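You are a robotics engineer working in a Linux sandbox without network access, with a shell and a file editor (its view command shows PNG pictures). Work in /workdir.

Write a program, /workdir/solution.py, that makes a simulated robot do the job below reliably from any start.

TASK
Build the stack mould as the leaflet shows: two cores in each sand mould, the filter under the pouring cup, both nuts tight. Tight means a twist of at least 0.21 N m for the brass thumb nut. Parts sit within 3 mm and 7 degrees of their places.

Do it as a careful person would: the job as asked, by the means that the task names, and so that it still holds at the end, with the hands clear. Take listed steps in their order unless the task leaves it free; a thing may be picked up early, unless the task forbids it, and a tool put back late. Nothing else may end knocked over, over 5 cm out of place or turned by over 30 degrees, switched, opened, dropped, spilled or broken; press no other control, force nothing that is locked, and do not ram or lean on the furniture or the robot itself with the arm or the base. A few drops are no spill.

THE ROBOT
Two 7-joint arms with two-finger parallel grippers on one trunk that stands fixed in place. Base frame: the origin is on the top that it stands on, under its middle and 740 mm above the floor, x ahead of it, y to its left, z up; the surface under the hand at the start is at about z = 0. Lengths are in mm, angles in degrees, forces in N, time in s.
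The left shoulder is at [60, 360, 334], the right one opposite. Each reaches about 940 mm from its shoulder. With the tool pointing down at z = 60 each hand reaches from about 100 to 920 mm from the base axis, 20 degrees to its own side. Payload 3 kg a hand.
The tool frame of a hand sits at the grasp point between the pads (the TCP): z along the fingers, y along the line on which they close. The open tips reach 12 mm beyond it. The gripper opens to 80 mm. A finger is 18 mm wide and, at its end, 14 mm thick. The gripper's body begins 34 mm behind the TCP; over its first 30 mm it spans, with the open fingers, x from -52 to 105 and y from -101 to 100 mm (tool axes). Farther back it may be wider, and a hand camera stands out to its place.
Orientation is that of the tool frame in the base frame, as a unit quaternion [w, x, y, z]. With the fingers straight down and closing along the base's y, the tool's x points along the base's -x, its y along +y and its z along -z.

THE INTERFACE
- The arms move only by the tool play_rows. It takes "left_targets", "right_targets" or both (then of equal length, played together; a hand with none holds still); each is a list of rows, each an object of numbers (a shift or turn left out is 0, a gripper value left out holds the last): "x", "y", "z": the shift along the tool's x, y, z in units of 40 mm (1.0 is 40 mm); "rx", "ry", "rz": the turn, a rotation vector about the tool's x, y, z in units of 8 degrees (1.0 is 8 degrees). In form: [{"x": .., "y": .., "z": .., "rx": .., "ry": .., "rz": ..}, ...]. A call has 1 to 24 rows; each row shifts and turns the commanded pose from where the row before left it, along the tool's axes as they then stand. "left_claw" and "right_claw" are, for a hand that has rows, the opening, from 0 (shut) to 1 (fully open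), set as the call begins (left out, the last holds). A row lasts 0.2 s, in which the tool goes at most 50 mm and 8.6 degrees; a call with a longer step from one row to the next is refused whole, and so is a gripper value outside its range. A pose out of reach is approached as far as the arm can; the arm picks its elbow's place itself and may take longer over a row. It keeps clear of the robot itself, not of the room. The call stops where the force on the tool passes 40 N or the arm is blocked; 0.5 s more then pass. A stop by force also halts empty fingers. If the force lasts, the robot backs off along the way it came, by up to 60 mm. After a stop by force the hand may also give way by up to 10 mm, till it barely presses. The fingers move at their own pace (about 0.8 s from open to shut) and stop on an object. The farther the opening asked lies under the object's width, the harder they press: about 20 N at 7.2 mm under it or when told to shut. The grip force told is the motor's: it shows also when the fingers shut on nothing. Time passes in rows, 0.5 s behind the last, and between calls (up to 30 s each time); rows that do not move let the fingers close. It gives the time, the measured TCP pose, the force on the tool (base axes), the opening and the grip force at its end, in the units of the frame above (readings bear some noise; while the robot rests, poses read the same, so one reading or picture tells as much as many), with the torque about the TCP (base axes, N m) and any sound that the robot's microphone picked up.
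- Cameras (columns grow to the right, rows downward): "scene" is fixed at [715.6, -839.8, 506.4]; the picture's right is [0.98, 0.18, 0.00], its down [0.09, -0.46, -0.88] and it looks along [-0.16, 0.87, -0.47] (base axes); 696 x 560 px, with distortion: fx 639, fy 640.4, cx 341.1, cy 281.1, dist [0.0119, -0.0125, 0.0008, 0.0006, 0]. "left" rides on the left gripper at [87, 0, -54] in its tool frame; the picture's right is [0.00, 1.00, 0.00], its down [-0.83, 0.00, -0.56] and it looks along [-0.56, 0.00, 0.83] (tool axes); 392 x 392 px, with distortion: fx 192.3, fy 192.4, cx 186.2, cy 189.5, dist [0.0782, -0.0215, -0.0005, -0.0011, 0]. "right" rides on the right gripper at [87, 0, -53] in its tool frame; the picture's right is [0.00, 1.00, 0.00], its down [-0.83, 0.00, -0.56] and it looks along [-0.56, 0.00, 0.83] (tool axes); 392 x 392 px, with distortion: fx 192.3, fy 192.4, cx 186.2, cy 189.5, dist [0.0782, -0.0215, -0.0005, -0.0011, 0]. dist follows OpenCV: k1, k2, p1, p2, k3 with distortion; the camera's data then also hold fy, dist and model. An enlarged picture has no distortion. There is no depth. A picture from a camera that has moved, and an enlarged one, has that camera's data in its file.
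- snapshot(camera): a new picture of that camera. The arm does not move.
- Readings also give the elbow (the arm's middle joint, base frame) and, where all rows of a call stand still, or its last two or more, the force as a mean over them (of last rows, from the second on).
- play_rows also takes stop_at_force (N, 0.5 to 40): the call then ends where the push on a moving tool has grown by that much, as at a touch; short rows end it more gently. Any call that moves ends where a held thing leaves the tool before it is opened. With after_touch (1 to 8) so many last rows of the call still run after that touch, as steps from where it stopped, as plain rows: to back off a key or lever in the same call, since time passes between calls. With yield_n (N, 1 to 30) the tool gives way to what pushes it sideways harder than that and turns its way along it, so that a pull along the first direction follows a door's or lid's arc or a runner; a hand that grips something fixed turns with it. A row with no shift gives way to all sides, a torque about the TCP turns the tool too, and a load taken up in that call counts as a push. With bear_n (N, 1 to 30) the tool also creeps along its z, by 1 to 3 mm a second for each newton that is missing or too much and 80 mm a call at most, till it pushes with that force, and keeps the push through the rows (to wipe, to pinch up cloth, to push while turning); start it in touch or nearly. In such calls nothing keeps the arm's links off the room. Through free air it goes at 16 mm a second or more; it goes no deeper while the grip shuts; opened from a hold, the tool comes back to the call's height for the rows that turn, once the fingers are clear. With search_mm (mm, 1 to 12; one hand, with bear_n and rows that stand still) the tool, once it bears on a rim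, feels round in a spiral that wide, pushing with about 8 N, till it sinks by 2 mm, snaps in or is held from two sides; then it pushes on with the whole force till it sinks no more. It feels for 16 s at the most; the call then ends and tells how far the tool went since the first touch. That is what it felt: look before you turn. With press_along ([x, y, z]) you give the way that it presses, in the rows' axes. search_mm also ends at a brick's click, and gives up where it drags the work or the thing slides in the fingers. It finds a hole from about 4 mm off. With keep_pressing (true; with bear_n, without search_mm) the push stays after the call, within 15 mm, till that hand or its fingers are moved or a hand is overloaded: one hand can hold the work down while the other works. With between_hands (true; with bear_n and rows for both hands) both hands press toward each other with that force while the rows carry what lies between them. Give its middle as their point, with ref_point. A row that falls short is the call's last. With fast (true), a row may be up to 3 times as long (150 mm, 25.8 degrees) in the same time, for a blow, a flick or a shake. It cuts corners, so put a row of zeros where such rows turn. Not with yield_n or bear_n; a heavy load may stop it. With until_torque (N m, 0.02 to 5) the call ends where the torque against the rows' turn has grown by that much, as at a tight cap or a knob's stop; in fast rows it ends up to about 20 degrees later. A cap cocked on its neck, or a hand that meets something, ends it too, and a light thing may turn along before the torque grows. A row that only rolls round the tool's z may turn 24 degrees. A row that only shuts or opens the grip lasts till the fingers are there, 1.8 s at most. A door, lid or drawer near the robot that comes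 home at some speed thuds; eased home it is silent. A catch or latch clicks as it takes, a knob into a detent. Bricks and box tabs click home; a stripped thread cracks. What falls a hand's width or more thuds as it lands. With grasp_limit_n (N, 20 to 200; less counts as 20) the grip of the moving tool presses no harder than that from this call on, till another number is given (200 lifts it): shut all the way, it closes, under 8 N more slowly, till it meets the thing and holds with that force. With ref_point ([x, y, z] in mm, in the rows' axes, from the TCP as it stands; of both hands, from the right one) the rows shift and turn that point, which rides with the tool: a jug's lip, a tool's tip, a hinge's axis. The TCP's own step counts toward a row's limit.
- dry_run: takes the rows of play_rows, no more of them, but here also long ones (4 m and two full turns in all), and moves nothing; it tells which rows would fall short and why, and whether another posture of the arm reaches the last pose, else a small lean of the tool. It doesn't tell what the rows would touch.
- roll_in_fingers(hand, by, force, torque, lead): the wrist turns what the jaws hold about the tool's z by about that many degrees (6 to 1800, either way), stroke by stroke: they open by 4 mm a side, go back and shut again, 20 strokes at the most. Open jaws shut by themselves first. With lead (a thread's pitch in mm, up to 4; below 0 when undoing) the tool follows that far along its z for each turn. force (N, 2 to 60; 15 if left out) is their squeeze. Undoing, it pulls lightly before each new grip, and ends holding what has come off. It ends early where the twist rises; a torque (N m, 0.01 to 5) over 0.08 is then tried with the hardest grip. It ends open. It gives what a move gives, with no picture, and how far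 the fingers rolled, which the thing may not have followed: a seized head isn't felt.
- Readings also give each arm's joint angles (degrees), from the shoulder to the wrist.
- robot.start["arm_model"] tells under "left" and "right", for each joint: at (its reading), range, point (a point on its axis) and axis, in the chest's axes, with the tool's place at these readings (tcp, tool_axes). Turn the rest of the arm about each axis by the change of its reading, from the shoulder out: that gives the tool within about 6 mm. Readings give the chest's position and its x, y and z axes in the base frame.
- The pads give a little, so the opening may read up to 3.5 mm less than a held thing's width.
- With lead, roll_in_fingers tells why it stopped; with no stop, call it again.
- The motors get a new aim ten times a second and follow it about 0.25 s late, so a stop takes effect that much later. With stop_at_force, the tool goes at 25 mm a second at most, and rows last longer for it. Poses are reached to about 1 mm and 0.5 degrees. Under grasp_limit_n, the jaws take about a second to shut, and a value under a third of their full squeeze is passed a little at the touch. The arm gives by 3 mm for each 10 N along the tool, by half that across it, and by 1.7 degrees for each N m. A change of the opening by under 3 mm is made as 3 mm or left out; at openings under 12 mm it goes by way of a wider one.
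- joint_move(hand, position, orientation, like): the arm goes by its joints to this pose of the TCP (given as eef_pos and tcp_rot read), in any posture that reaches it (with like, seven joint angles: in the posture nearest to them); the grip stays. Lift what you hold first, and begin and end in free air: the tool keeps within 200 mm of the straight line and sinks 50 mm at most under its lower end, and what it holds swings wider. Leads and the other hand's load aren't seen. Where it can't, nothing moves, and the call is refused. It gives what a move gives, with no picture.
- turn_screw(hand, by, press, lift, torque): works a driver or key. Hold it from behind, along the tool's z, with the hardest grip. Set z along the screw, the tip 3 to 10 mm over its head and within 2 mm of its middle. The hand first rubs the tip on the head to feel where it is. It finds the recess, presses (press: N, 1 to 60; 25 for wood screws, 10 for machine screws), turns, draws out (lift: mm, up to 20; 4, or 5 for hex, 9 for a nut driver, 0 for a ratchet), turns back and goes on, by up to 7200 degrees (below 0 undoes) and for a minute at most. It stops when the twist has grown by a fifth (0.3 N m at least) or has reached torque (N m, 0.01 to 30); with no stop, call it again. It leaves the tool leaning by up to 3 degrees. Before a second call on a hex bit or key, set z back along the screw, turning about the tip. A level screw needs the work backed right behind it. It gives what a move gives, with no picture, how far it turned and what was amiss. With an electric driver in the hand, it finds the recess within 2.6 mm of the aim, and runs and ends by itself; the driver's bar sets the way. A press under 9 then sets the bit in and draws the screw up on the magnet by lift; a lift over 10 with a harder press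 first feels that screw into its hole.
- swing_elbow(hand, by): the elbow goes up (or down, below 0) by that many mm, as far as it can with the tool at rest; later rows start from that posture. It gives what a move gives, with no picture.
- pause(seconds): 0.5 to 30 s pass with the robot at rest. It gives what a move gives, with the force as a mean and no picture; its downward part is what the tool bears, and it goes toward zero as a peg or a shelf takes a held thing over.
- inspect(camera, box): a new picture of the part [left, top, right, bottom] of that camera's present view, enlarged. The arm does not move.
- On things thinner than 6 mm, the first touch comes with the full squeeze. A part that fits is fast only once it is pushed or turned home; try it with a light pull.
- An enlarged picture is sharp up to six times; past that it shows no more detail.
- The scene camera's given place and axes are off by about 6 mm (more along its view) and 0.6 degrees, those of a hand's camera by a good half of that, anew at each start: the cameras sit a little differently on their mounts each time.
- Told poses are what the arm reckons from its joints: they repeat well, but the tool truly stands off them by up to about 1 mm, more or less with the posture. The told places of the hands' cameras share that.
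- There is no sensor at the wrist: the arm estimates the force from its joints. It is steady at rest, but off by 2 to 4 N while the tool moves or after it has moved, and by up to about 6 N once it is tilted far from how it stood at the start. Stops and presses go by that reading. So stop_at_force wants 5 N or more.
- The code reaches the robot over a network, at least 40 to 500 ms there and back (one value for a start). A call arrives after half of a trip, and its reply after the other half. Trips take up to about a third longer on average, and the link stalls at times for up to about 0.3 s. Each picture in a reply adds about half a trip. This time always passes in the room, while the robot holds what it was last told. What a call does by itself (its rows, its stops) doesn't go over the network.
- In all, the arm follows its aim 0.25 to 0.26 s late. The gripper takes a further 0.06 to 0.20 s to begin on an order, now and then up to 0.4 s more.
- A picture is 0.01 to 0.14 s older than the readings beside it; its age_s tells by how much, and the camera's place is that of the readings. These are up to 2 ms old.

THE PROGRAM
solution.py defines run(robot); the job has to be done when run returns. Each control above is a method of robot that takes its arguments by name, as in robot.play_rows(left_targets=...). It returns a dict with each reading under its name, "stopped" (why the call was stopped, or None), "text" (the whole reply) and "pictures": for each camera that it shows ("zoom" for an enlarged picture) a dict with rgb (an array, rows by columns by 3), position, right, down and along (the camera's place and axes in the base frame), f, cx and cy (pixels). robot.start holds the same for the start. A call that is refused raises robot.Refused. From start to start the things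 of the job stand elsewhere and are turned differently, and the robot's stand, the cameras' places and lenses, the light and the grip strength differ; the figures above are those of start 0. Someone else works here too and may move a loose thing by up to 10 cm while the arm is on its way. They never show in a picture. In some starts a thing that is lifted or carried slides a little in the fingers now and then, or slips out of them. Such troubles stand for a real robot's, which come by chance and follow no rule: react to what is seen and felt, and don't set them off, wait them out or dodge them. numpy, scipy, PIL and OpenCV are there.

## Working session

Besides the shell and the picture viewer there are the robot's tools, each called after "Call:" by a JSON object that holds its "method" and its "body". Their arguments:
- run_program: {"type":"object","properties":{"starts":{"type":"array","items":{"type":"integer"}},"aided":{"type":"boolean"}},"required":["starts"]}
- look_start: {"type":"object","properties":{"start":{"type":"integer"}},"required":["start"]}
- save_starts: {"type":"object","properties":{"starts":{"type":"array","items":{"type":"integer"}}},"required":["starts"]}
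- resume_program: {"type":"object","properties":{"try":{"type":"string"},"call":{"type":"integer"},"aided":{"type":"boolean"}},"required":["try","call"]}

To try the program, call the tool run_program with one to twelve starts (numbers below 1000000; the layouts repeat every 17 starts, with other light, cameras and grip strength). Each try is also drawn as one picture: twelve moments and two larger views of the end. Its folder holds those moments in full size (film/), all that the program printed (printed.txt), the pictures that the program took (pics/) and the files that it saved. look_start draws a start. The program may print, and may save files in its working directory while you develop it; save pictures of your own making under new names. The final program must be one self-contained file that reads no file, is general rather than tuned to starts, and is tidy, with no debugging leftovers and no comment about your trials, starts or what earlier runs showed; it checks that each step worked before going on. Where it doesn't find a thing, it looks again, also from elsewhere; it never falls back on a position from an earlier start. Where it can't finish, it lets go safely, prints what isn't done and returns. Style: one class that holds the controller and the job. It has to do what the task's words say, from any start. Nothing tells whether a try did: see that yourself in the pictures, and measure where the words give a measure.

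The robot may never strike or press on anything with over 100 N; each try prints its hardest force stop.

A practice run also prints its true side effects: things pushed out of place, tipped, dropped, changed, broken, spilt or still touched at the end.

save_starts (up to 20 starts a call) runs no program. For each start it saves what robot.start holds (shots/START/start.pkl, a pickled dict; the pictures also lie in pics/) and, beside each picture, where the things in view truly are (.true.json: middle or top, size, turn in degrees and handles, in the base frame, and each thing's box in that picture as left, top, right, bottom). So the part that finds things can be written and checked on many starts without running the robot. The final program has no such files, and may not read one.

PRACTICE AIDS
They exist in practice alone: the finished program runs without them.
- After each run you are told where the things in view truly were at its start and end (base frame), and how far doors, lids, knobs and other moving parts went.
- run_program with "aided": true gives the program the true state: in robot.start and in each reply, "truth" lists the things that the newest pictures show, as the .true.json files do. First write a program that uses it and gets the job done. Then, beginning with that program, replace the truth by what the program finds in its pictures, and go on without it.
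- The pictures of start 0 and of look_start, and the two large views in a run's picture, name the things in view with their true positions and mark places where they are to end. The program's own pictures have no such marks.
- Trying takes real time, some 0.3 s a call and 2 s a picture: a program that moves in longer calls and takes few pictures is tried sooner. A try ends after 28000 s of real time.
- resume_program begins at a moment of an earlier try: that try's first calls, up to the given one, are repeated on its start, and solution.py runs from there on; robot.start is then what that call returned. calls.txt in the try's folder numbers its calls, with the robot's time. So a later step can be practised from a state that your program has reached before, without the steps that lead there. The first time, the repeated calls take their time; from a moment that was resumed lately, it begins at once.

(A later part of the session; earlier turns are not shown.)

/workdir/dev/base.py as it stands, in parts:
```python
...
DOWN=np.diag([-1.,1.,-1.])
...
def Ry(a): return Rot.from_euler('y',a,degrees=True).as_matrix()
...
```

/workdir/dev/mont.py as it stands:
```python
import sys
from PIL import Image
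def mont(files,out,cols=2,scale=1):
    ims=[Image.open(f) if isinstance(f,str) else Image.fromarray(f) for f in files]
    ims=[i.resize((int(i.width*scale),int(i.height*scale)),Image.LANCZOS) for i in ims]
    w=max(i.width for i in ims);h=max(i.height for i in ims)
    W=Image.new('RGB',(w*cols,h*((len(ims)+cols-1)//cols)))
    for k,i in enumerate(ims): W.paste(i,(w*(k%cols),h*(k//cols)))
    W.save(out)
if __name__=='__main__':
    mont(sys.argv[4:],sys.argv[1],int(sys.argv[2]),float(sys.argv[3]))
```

Call:
{"method": "run_program", "body": {"starts": [26,27,28,29,30,31,32,33], "aided": true}}

```text
start 26: the program ran to its end; ended at 15 s after 30 calls; force stops 0; side effects: none; picture: runs/013_start26/film.png
truly, at the start (base frame, mm): mould stack base middle [463.0, 124.0, 97.0], turned 157.0 degrees; sand mould middle [203.0, -172.0, 24.0], turned 135.0 degrees; white core middle [252.0, -328.0, 12.0], turned -10.0 degrees; white core middle [269.0, -275.0, 22.0], turned 139.0 degrees; sand mould middle [265.0, -110.0, 24.0], turned 135.0 degrees; white core middle [174.0, -254.0, 8.0], turned -44.0 degrees; white core middle [364.0, -209.0, 22.0], turned 144.0 degrees; sand mould middle [327.0, -47.0, 24.0], turned 135.0 degrees; white core middle [309.0, -330.0, 22.0], turned 102.0 degrees; white core middle [439.0, -228.0, 22.0], turned 79.0 degrees; sand mould middle [599.0, 224.0, 24.0], turned 135.0 degrees; white core middle [397.0, -313.0, 8.0], turned 57.0 degrees; white core middle [486.0, -162.0, 22.0], turned 101.0 degrees; brown cover mould middle [661.0, 286.0, 22.0], turned 135.0 degrees; foam filter middle [682.0, 124.0, 19.0], turned 45.0 degrees; blue clamp plate middle [723.0, 349.0, 24.0], turned 135.0 degrees
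truly, at the end (base frame, mm): mould stack base middle [463.0, 124.0, 97.0], turned 157.0 degrees; sand mould middle [203.0, -172.0, 24.0], turned 135.0 degrees; white core middle [252.0, -328.0, 12.0], turned -10.0 degrees; white core middle [269.0, -275.0, 22.0], turned 139.0 degrees; sand mould middle [265.0, -110.0, 24.0], turned 135.0 degrees; white core middle [174.0, -254.0, 8.0], turned -44.0 degrees; white core middle [364.0, -209.0, 22.0], turned 144.0 degrees; sand mould middle [327.0, -47.0, 24.0], turned 135.0 degrees; white core middle [309.0, -330.0, 22.0], turned 102.0 degrees; white core middle [439.0, -228.0, 22.0], turned 79.0 degrees; sand mould middle [599.0, 224.0, 24.0], turned 135.0 degrees; white core middle [397.0, -313.0, 8.0], turned 57.0 degrees; white core middle [486.0, -162.0, 22.0], turned 101.0 degrees; brown cover mould middle [661.0, 286.0, 22.0], turned 135.0 degrees; foam filter middle [682.0, 124.0, 19.0], turned 45.0 degrees; blue clamp plate middle [723.0, 349.0, 24.0], turned 135.0 degrees
[[-0.0, 0.0, -0.0], [-0.0, -0.0, -0.0]] None
[[-43.0, -5.0, 1.0], [-53.0, 4.0, 0.0]] None

start 27: the program ran to its end; ended at 12 s after 30 calls; force stops 0; side effects: none; picture: runs/013_start27/film.png
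truly, at the start (base frame, mm): mould stack base middle [436.0, 94.0, 97.0], turned -89.0 degrees; sand mould middle [467.0, -334.0, 23.0], turned 121.0 degrees; white core middle [614.0, -306.0, 22.0], turned -29.0 degrees; white core middle [646.0, -350.0, 12.0], turned 91.0 degrees; sand mould middle [465.0, -190.0, 24.0], turned 180.0 degrees; white core middle [649.0, -317.0, 22.0], turned 113.0 degrees; white core middle [648.0, -278.0, 22.0], turned -160.0 degrees; sand mould middle [465.0, -102.0, 24.0], turned 180.0 degrees; white core middle [651.0, -245.0, 22.0], turned 176.0 degrees; white core middle [604.0, -165.0, 22.0], turned 29.0 degrees; sand mould middle [465.0, 282.0, 24.0], turned 180.0 degrees; white core middle [714.0, -255.0, 8.0], turned 89.0 degrees; white core middle [622.0, -45.0, 12.0], turned 80.0 degrees; brown cover mould middle [465.0, 370.0, 22.0], turned 180.0 degrees; foam filter middle [595.0, 270.0, 19.0], turned 90.0 degrees; blue clamp plate middle [465.0, 458.0, 24.0], turned 180.0 degrees
truly, at the end (base frame, mm): mould stack base middle [436.0, 94.0, 97.0], turned -89.0 degrees; sand mould middle [467.0, -334.0, 23.0], turned 121.0 degrees; white core middle [614.0, -306.0, 22.0], turned -29.0 degrees; white core middle [646.0, -350.0, 12.0], turned 91.0 degrees; sand mould middle [465.0, -190.0, 24.0], turned 180.0 degrees; white core middle [649.0, -317.0, 22.0], turned 113.0 degrees; white core middle [648.0, -278.0, 22.0], turned -160.0 degrees; sand mould middle [465.0, -102.0, 24.0], turned 180.0 degrees; white core middle [651.0, -245.0, 22.0], turned 176.0 degrees; white core middle [604.0, -165.0, 22.0], turned 29.0 degrees; sand mould middle [465.0, 282.0, 24.0], turned 180.0 degrees; white core middle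 [714.0, -255.0, 8.0], turned 89.0 degrees; white core middle [622.0, -45.0, 12.0], turned 80.0 degrees; brown cover mould middle [465.0, 370.0, 22.0], turned 180.0 degrees; foam filter middle [595.0, 270.0, 19.0], turned 90.0 degrees; blue clamp plate middle [465.0, 458.0, 24.0], turned 180.0 degrees
[[-0.0, -1.0, 0.0], [-0.0, 0.0, 0.0]] None
[[-43.0, -4.0, 1.0], [-53.0, 5.0, 1.0]] None

start 28: the program ran to its end; ended at 12 s after 30 calls; force stops 0; side effects: none; picture: runs/013_start28/film.png
truly, at the start (base frame, mm): mould stack base middle [499.0, 204.0, 97.0], turned 176.0 degrees; sand mould middle [436.0, -279.0, 24.0], turned 82.0 degrees; white core middle [507.0, -201.0, 22.0], turned -77.0 degrees; white core middle [648.0, -221.0, 22.0], turned 14.0 degrees; sand mould middle [465.0, -140.0, 24.0], turned 180.0 degrees; white core middle [638.0, -273.0, 22.0], turned 156.0 degrees; white core middle [562.0, -236.0, 22.0], turned -78.0 degrees; sand mould middle [465.0, -52.0, 24.0], turned 180.0 degrees; white core middle [634.0, -73.0, 22.0], turned 108.0 degrees; white core middle [649.0, -123.0, 22.0], turned -55.0 degrees; sand mould middle [465.0, 332.0, 24.0], turned 180.0 degrees; white core middle [628.0, 22.0, 8.0], turned -178.0 degrees; white core middle [690.0, -222.0, 12.0], turned -80.0 degrees; brown cover mould middle [465.0, 420.0, 22.0], turned 180.0 degrees; foam filter middle [595.0, 320.0, 19.0], turned 90.0 degrees; blue clamp plate middle [465.0, 508.0, 24.0], turned 180.0 degrees
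truly, at the end (base frame, mm): mould stack base middle [499.0, 204.0, 97.0], turned 176.0 degrees; sand mould middle [436.0, -279.0, 24.0], turned 82.0 degrees; white core middle [507.0, -201.0, 22.0], turned -77.0 degrees; white core middle [648.0, -221.0, 22.0], turned 14.0 degrees; sand mould middle [465.0, -140.0, 24.0], turned 180.0 degrees; white core middle [638.0, -273.0, 22.0], turned 156.0 degrees; white core middle [562.0, -236.0, 22.0], turned -78.0 degrees; sand mould middle [465.0, -52.0, 24.0], turned 180.0 degrees; white core middle [634.0, -73.0, 22.0], turned 108.0 degrees; white core middle [649.0, -123.0, 22.0], turned -55.0 degrees; sand mould middle [465.0, 332.0, 24.0], turned 180.0 degrees; white core middle [628.0, 22.0, 8.0], turned -178.0 degrees; white core middle [690.0, -222.0, 12.0], turned -80.0 degrees; brown cover mould middle [465.0, 420.0, 22.0], turned 180.0 degrees; foam filter middle [595.0, 320.0, 19.0], turned 90.0 degrees; blue clamp plate middle [465.0, 508.0, 24.0], turned 180.0 degrees
[[0.0, -0.0, -1.0], [-0.0, -0.0, -0.0]] None
[[-43.0, -5.0, -0.0], [-52.0, 4.0, 0.0]] None

start 29: the program ran to its end; ended at 17 s after 30 calls; force stops 0; side effects: none; picture: runs/013_start29/film.png
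truly, at the start (base frame, mm): mould stack base middle [405.0, 123.0, 97.0], turned -2.0 degrees; sand mould middle [465.0, -278.0, 24.0], turned -180.0 degrees; white core middle [635.0, -340.0, 12.0], turned -24.0 degrees; white core middle [602.0, -333.0, 12.0], turned 66.0 degrees; sand mould middle [465.0, -190.0, 24.0], turned -180.0 degrees; white core middle [643.0, -283.0, 22.0], turned 174.0 degrees; white core middle [525.0, -337.0, 12.0], turned 75.0 degrees; sand mould middle [465.0, -102.0, 24.0], turned -180.0 degrees; white core middle [595.0, -160.0, 22.0], turned 90.0 degrees; white core middle [673.0, -341.0, 12.0], turned -91.0 degrees; sand mould middle [465.0, 282.0, 24.0], turned -180.0 degrees; white core middle [635.0, -72.0, 22.0], turned 154.0 degrees; white core middle [688.0, -249.0, 12.0], turned -149.0 degrees; brown cover mould middle [465.0, 370.0, 22.0], turned -180.0 degrees; foam filter middle [590.0, 141.0, 9.0], turned -103.0 degrees; blue clamp plate middle [465.0, 458.0, 24.0], turned -180.0 degrees
truly, at the end (base frame, mm): mould stack base middle [405.0, 123.0, 97.0], turned -2.0 degrees; sand mould middle [465.0, -278.0, 24.0], turned -180.0 degrees; white core middle [635.0, -340.0, 12.0], turned -24.0 degrees; white core middle [602.0, -333.0, 12.0], turned 66.0 degrees; sand mould middle [465.0, -190.0, 24.0], turned -180.0 degrees; white core middle [643.0, -283.0, 22.0], turned 174.0 degrees; white core middle [525.0, -337.0, 12.0], turned 75.0 degrees; sand mould middle [465.0, -102.0, 24.0], turned -180.0 degrees; white core middle [595.0, -160.0, 22.0], turned 90.0 degrees; white core middle [673.0, -341.0, 12.0], turned -91.0 degrees; sand mould middle [465.0, 282.0, 24.0], turned -180.0 degrees; white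 core middle [635.0, -72.0, 22.0], turned 154.0 degrees; white core middle [688.0, -249.0, 12.0], turned -149.0 degrees; brown cover mould middle [465.0, 370.0, 22.0], turned -180.0 degrees; foam filter middle [590.0, 141.0, 9.0], turned -103.0 degrees; blue clamp plate middle [465.0, 458.0, 24.0], turned -180.0 degrees
[[0.0, -0.0, 0.0], [-0.0, 0.0, 0.0]] None
[[-43.0, -5.0, -0.0], [-52.0, 5.0, 0.0]] None

start 30: the program ran to its end; ended at 9 s after 30 calls; force stops 0; side effects: none; picture: runs/013_start30/film.png
truly, at the start (base frame, mm): mould stack base middle [528.0, 126.0, 97.0], turned -31.0 degrees; sand mould middle [257.0, -174.0, 23.0], turned 75.0 degrees; white core middle [352.0, -231.0, 22.0], turned 56.0 degrees; white core middle [358.0, -269.0, 12.0], turned 164.0 degrees; sand mould middle [336.0, -39.0, 24.0], turned 135.0 degrees; white core middle [239.0, -62.0, 22.0], turned -146.0 degrees; white core middle [387.0, -243.0, 22.0], turned -149.0 degrees; sand mould middle [398.0, 23.0, 24.0], turned 135.0 degrees; white core middle [472.0, -113.0, 22.0], turned -175.0 degrees; white core middle [486.0, -146.0, 22.0], turned 45.0 degrees; sand mould middle [673.0, 284.0, 24.0], turned 132.0 degrees; white core middle [567.0, -134.0, 8.0], turned -135.0 degrees; white core middle [547.0, -47.0, 12.0], turned -106.0 degrees; brown cover mould middle [738.0, 342.0, 22.0], turned 132.0 degrees; foam filter middle [751.0, 179.0, 19.0], turned 42.0 degrees; blue clamp plate middle [804.0, 401.0, 24.0], turned 132.0 degrees
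truly, at the end (base frame, mm): mould stack base middle [528.0, 126.0, 97.0], turned -31.0 degrees; sand mould middle [257.0, -174.0, 23.0], turned 75.0 degrees; white core middle [352.0, -231.0, 22.0], turned 56.0 degrees; white core middle [358.0, -269.0, 12.0], turned 164.0 degrees; sand mould middle [336.0, -39.0, 24.0], turned 135.0 degrees; white core middle [239.0, -62.0, 22.0], turned -146.0 degrees; white core middle [387.0, -243.0, 22.0], turned -149.0 degrees; sand mould middle [398.0, 23.0, 24.0], turned 135.0 degrees; white core middle [472.0, -113.0, 22.0], turned -175.0 degrees; white core middle [486.0, -146.0, 22.0], turned 45.0 degrees; sand mould middle [673.0, 284.0, 24.0], turned 132.0 degrees; white core middle [567.0, -134.0, 8.0], turned -135.0 degrees; white core middle [547.0, -47.0, 12.0], turned -106.0 degrees; brown cover mould middle [738.0, 342.0, 22.0], turned 132.0 degrees; foam filter middle [751.0, 179.0, 19.0], turned 42.0 degrees; blue clamp plate middle [804.0, 401.0, 24.0], turned 132.0 degrees
[[0.0, 0.0, 0.0], [-0.0, -1.0, 0.0]] None
[[-43.0, -4.0, 1.0], [-52.0, 5.0, -0.0]] None

start 31: the program ran to its end; ended at 7 s after 30 calls; force stops 0; side effects: none; picture: runs/013_start31/film.png
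truly, at the start (base frame, mm): mould stack base middle [506.0, 23.0, 97.0], turned -71.0 degrees; sand mould middle [203.0, -172.0, 24.0], turned 135.0 degrees; white core middle [205.0, -253.0, 12.0], turned -145.0 degrees; white core middle [329.0, -210.0, 22.0], turned 86.0 degrees; sand mould middle [265.0, -110.0, 24.0], turned 135.0 degrees; white core middle [149.0, -216.0, 8.0], turned -45.0 degrees; white core middle [281.0, -257.0, 22.0], turned 82.0 degrees; sand mould middle [327.0, -47.0, 24.0], turned 135.0 degrees; white core middle [459.0, -196.0, 22.0], turned -44.0 degrees; white core middle [415.0, -217.0, 22.0], turned 45.0 degrees; sand mould middle [590.0, 231.0, 24.0], turned 135.0 degrees; white core middle [442.0, -250.0, 12.0], turned -155.0 degrees; white core middle [359.0, -334.0, 12.0], turned -21.0 degrees; brown cover mould middle [652.0, 294.0, 22.0], turned 135.0 degrees; foam filter middle [659.0, 99.0, 19.0], turned 153.0 degrees; blue clamp plate middle [713.0, 356.0, 24.0], turned 135.0 degrees
truly, at the end (base frame, mm): mould stack base middle [506.0, 23.0, 97.0], turned -71.0 degrees; sand mould middle [203.0, -172.0, 24.0], turned 135.0 degrees; white core middle [205.0, -253.0, 12.0], turned -145.0 degrees; white core middle [329.0, -210.0, 22.0], turned 86.0 degrees; sand mould middle [265.0, -110.0, 24.0], turned 135.0 degrees; white core middle [149.0, -216.0, 8.0], turned -45.0 degrees; white core middle [281.0, -257.0, 22.0], turned 82.0 degrees; sand mould middle [327.0, -47.0, 24.0], turned 135.0 degrees; white core middle [459.0, -196.0, 22.0], turned -44.0 degrees; white core middle [415.0, -217.0, 22.0], turned 45.0 degrees; sand mould middle [590.0, 231.0, 24.0], turned 135.0 degrees; white core middle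 [442.0, -250.0, 12.0], turned -155.0 degrees; white core middle [359.0, -334.0, 12.0], turned -21.0 degrees; brown cover mould middle [652.0, 294.0, 22.0], turned 135.0 degrees; foam filter middle [659.0, 99.0, 19.0], turned 153.0 degrees; blue clamp plate middle [713.0, 356.0, 24.0], turned 135.0 degrees
[[-0.0, 0.0, -0.0], [0.0, 0.0, -1.0]] None
[[-43.0, -3.0, -0.0], [-52.0, 5.0, -0.0]] None

start 32: the program ran to its end; ended at 10 s after 30 calls; force stops 0; side effects: none; picture: runs/013_start32/film.png
truly, at the start (base frame, mm): mould stack base middle [534.0, 48.0, 97.0], turned -168.0 degrees; sand mould middle [403.0, -328.0, 24.0], turned -165.0 degrees; white core middle [545.0, -273.0, 22.0], turned -10.0 degrees; white core middle [571.0, -354.0, 12.0], turned 63.0 degrees; sand mould middle [428.0, -182.0, 24.0], turned -175.0 degrees; white core middle [610.0, -337.0, 12.0], turned -112.0 degrees; white core middle [571.0, -303.0, 22.0], turned -176.0 degrees; sand mould middle [465.0, -102.0, 24.0], turned 180.0 degrees; white core middle [607.0, -170.0, 22.0], turned -165.0 degrees; white core middle [677.0, -278.0, 22.0], turned 14.0 degrees; sand mould middle [465.0, 282.0, 24.0], turned 180.0 degrees; white core middle [646.0, -89.0, 22.0], turned -53.0 degrees; white core middle [706.0, -80.0, 8.0], turned 88.0 degrees; brown cover mould middle [465.0, 370.0, 22.0], turned 180.0 degrees; foam filter middle [593.0, 183.0, 9.0], turned 2.0 degrees; blue clamp plate middle [465.0, 458.0, 24.0], turned 180.0 degrees
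truly, at the end (base frame, mm): mould stack base middle [534.0, 48.0, 97.0], turned -168.0 degrees; sand mould middle [403.0, -328.0, 24.0], turned -165.0 degrees; white core middle [545.0, -273.0, 22.0], turned -10.0 degrees; white core middle [571.0, -354.0, 12.0], turned 63.0 degrees; sand mould middle [428.0, -182.0, 24.0], turned -175.0 degrees; white core middle [610.0, -337.0, 12.0], turned -112.0 degrees; white core middle [571.0, -303.0, 22.0], turned -176.0 degrees; sand mould middle [465.0, -102.0, 24.0], turned 180.0 degrees; white core middle [607.0, -170.0, 22.0], turned -165.0 degrees; white core middle [677.0, -278.0, 22.0], turned 14.0 degrees; sand mould middle [465.0, 282.0, 24.0], turned 180.0 degrees; white core middle [646.0, -89.0, 22.0], turned -53.0 degrees; white core middle [706.0, -80.0, 8.0], turned 88.0 degrees; brown cover mould middle [465.0, 370.0, 22.0], turned 180.0 degrees; foam filter middle [593.0, 183.0, 9.0], turned 2.0 degrees; blue clamp plate middle [465.0, 458.0, 24.0], turned 180.0 degrees
[[-0.0, 0.0, 0.0], [0.0, 0.0, -0.0]] None
[[-43.0, -4.0, -0.0], [-52.0, 4.0, 0.0]] None

start 33: the program ran to its end; ended at 17 s after 30 calls; force stops 0; side effects: none; picture: runs/013_start33/film.png
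truly, at the start (base frame, mm): mould stack base middle [525.0, 57.0, 97.0], turned -178.0 degrees; sand mould middle [451.0, -292.0, 24.0], turned -8.0 degrees; white core middle [626.0, -363.0, 8.0], turned -166.0 degrees; white core middle [639.0, -201.0, 22.0], turned -161.0 degrees; sand mould middle [424.0, -186.0, 24.0], turned -4.0 degrees; white core middle [572.0, -213.0, 22.0], turned -20.0 degrees; white core middle [584.0, -343.0, 8.0], turned 2.0 degrees; sand mould middle [465.0, -102.0, 24.0], turned -180.0 degrees; white core middle [656.0, -106.0, 22.0], turned -133.0 degrees; white core middle [676.0, -145.0, 22.0], turned 141.0 degrees; sand mould middle [443.0, 270.0, 24.0], turned -179.0 degrees; white core middle [595.0, -100.0, 22.0], turned 90.0 degrees; white core middle [652.0, -45.0, 12.0], turned 170.0 degrees; brown cover mould middle [442.0, 358.0, 22.0], turned -179.0 degrees; foam filter middle [571.0, 158.0, 9.0], turned -154.0 degrees; blue clamp plate middle [440.0, 446.0, 24.0], turned -179.0 degrees
truly, at the end (base frame, mm): mould stack base middle [525.0, 57.0, 97.0], turned -178.0 degrees; sand mould middle [451.0, -292.0, 24.0], turned -8.0 degrees; white core middle [626.0, -363.0, 8.0], turned -166.0 degrees; white core middle [639.0, -201.0, 22.0], turned -161.0 degrees; sand mould middle [424.0, -186.0, 24.0], turned -4.0 degrees; white core middle [572.0, -213.0, 22.0], turned -20.0 degrees; white core middle [584.0, -343.0, 8.0], turned 2.0 degrees; sand mould middle [465.0, -102.0, 24.0], turned -180.0 degrees; white core middle [656.0, -106.0, 22.0], turned -133.0 degrees; white core middle [676.0, -145.0, 22.0], turned 141.0 degrees; sand mould middle [443.0, 270.0, 24.0], turned -179.0 degrees; white core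 middle [595.0, -100.0, 22.0], turned 90.0 degrees; white core middle [652.0, -45.0, 12.0], turned 170.0 degrees; brown cover mould middle [442.0, 358.0, 22.0], turned -179.0 degrees; foam filter middle [571.0, 158.0, 9.0], turned -154.0 degrees; blue clamp plate middle [440.0, 446.0, 24.0], turned -179.0 degrees
[[-1.0, -0.0, -0.0], [-0.0, -1.0, 0.0]] None
[[-43.0, -5.0, -0.0], [-52.0, 5.0, -0.0]] None
```

```bash
cd /workdir
python3 - <<'E'
import pickle,numpy as np,cv2,glob
def ortho(pics,z,x0,x1,y0,y1,res=1.):
    X,Y=np.meshgrid(np.arange(x0,x1,res),np.arange(y0,y1,res),indexing='ij')
    out=np.zeros(X.shape+(3,),np.uint8)
    for c in pics:
        P=np.stack([X,Y,np.full_like(X,z)],-1)-c['position']
        d=P@c['along'];u=(c['f']*(P@c['right'])/d+c['cx']).astype('f');v=(c['f']*(P@c['down'])/d+c['cy']).astype('f')
        m=(u>=0)&(u<=391)&(v>=0)&(v<=391)&(d>0)
        out[m]=cv2.remap(c['rgb'],u,v,cv2.INTER_LINEAR)[m]
    return out
import sys; sys.path.insert(0,'dev')
from mont import mont
ims=[]
for d in sorted(glob.glob('runs/01[23]_*')):
    L=pickle.load(open(d+'/log.pkl','rb'))
    tr=[t for t in L[-1]['truth'] if t['name']=='brown cover mould'][0]
    a=np.radians(tr['yaw']); u=np.array([np.cos(a),np.sin(a)]); u*=np.sign(u[0])
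    c=np.array(tr['centre'][:2])+u*175
    ims.append(ortho([e['pic'] for e in L[:-1] if e['tag'].startswith('left1_')],20,c[0]-130,c[0]+130,c[1]-200,c[1]+190))
mont(ims,'m1.png',5,1)
E
```

```text
(no output)
```

View /workdir/m1.png

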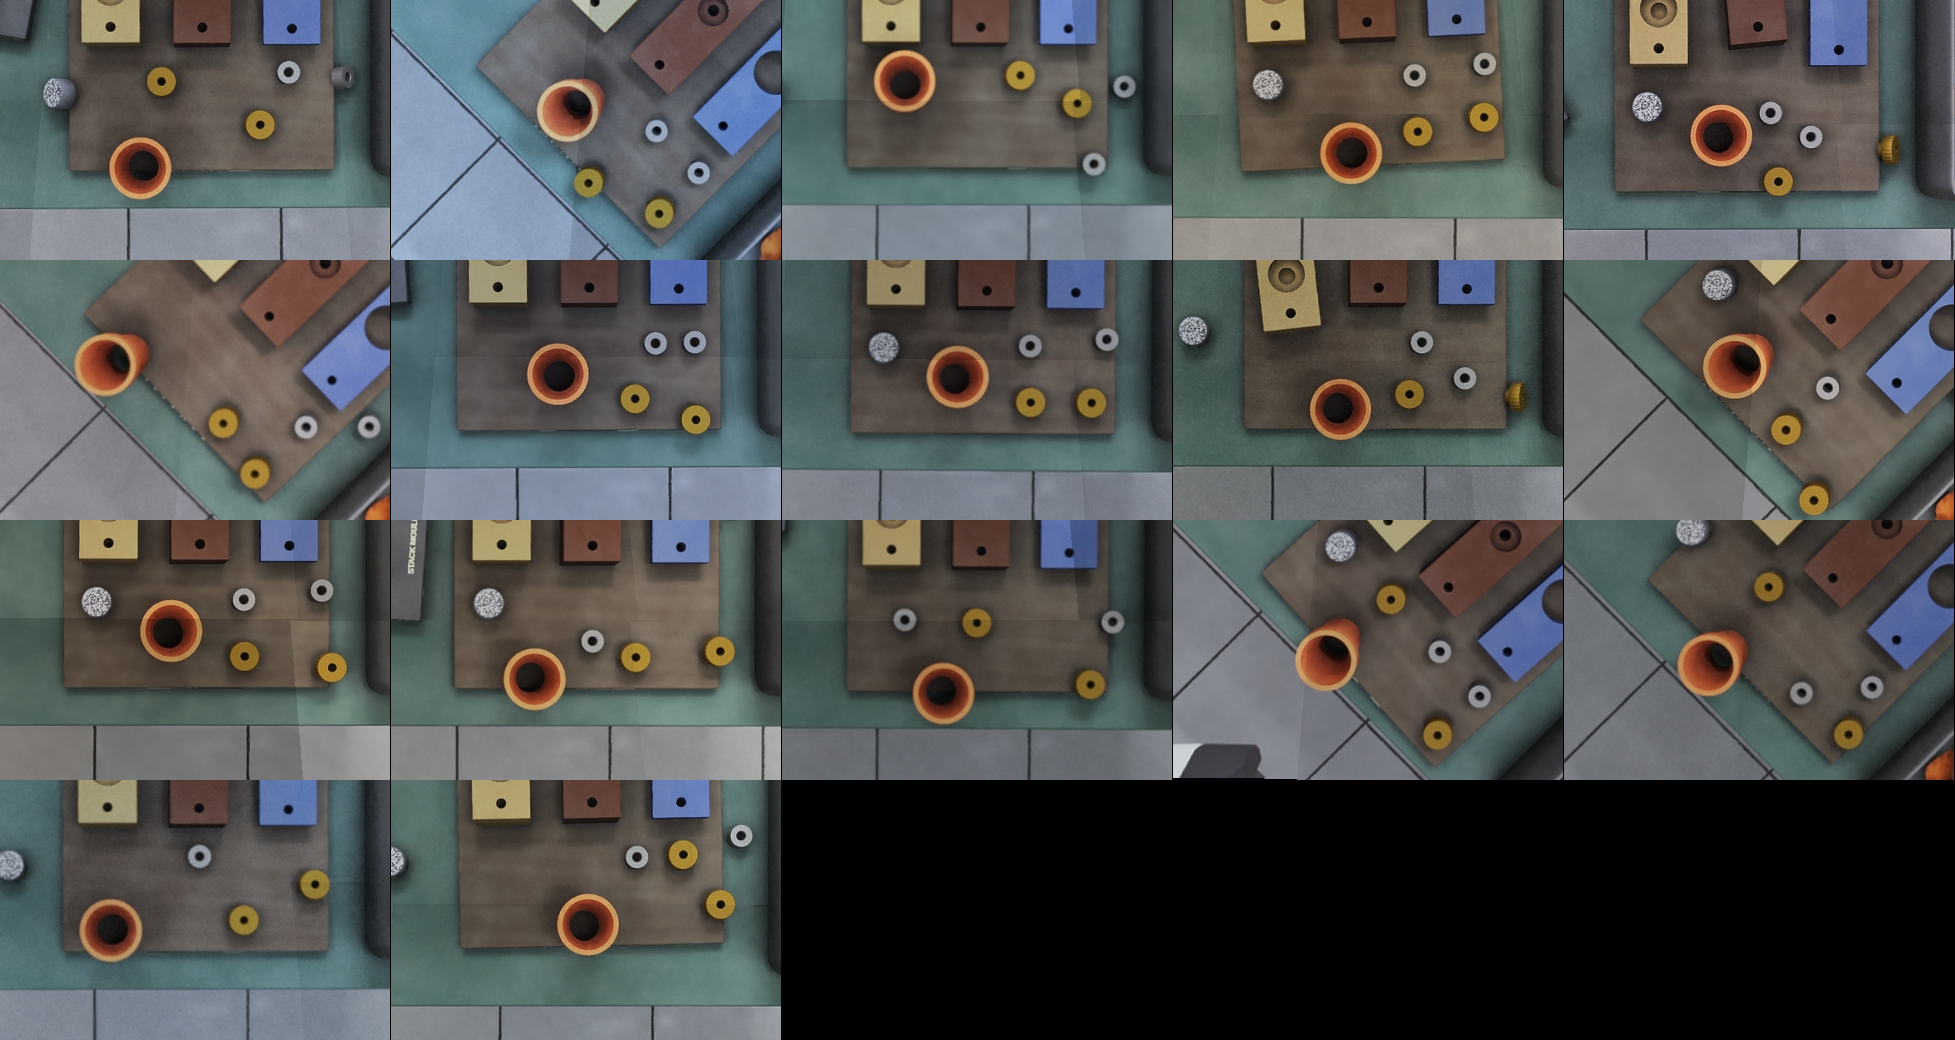

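```bash
cd /workdir
cat > dev/util.py <<'E'
import pickle,numpy as np,cv2,glob,sys
sys.path.insert(0,'/workdir/dev')
from mont import mont
def ortho(pics,z,x0,x1,y0,y1,res=1.):
    X,Y=np.meshgrid(np.arange(x0,x1,res),np.arange(y0,y1,res),indexing='ij')
    out=np.zeros(X.shape+(3,),np.uint8)
    for c in pics:
        P=np.stack([X,Y,np.full_like(X,z)],-1)-c['position']
        d=P@c['along'];u=(c['f']*(P@c['right'])/d+c['cx']).astype('f');v=(c['f']*(P@c['down'])/d+c['cy']).astype('f')
        m=(u>=0)&(u<=391)&(v>=0)&(v<=391)&(d>0)
        out[m]=cv2.remap(c['rgb'],u,v,cv2.INTER_LINEAR)[m]
    return out
def survey(s): return pickle.load(open(glob.glob(f'/workdir/runs/01[23]_start{s}')[0]+'/log.pkl','rb'))
E
python3 - <<'E'
import sys; sys.path.insert(0,'dev')
from util import *
ims=[]
for s in (32,26):
    L=survey(s)
    for t in ('right0_','right1_','left0_','left1_'):
        ims.append(ortho([e['pic'] for e in L[:-1] if e['tag'].startswith(t)],20,0,950,-600 if t[0]=='r' else -150,250 if t[0]=='r' else 700,1.75))
mont(ims,'m1.png',4,1)
E
```

```text
(no output)
```

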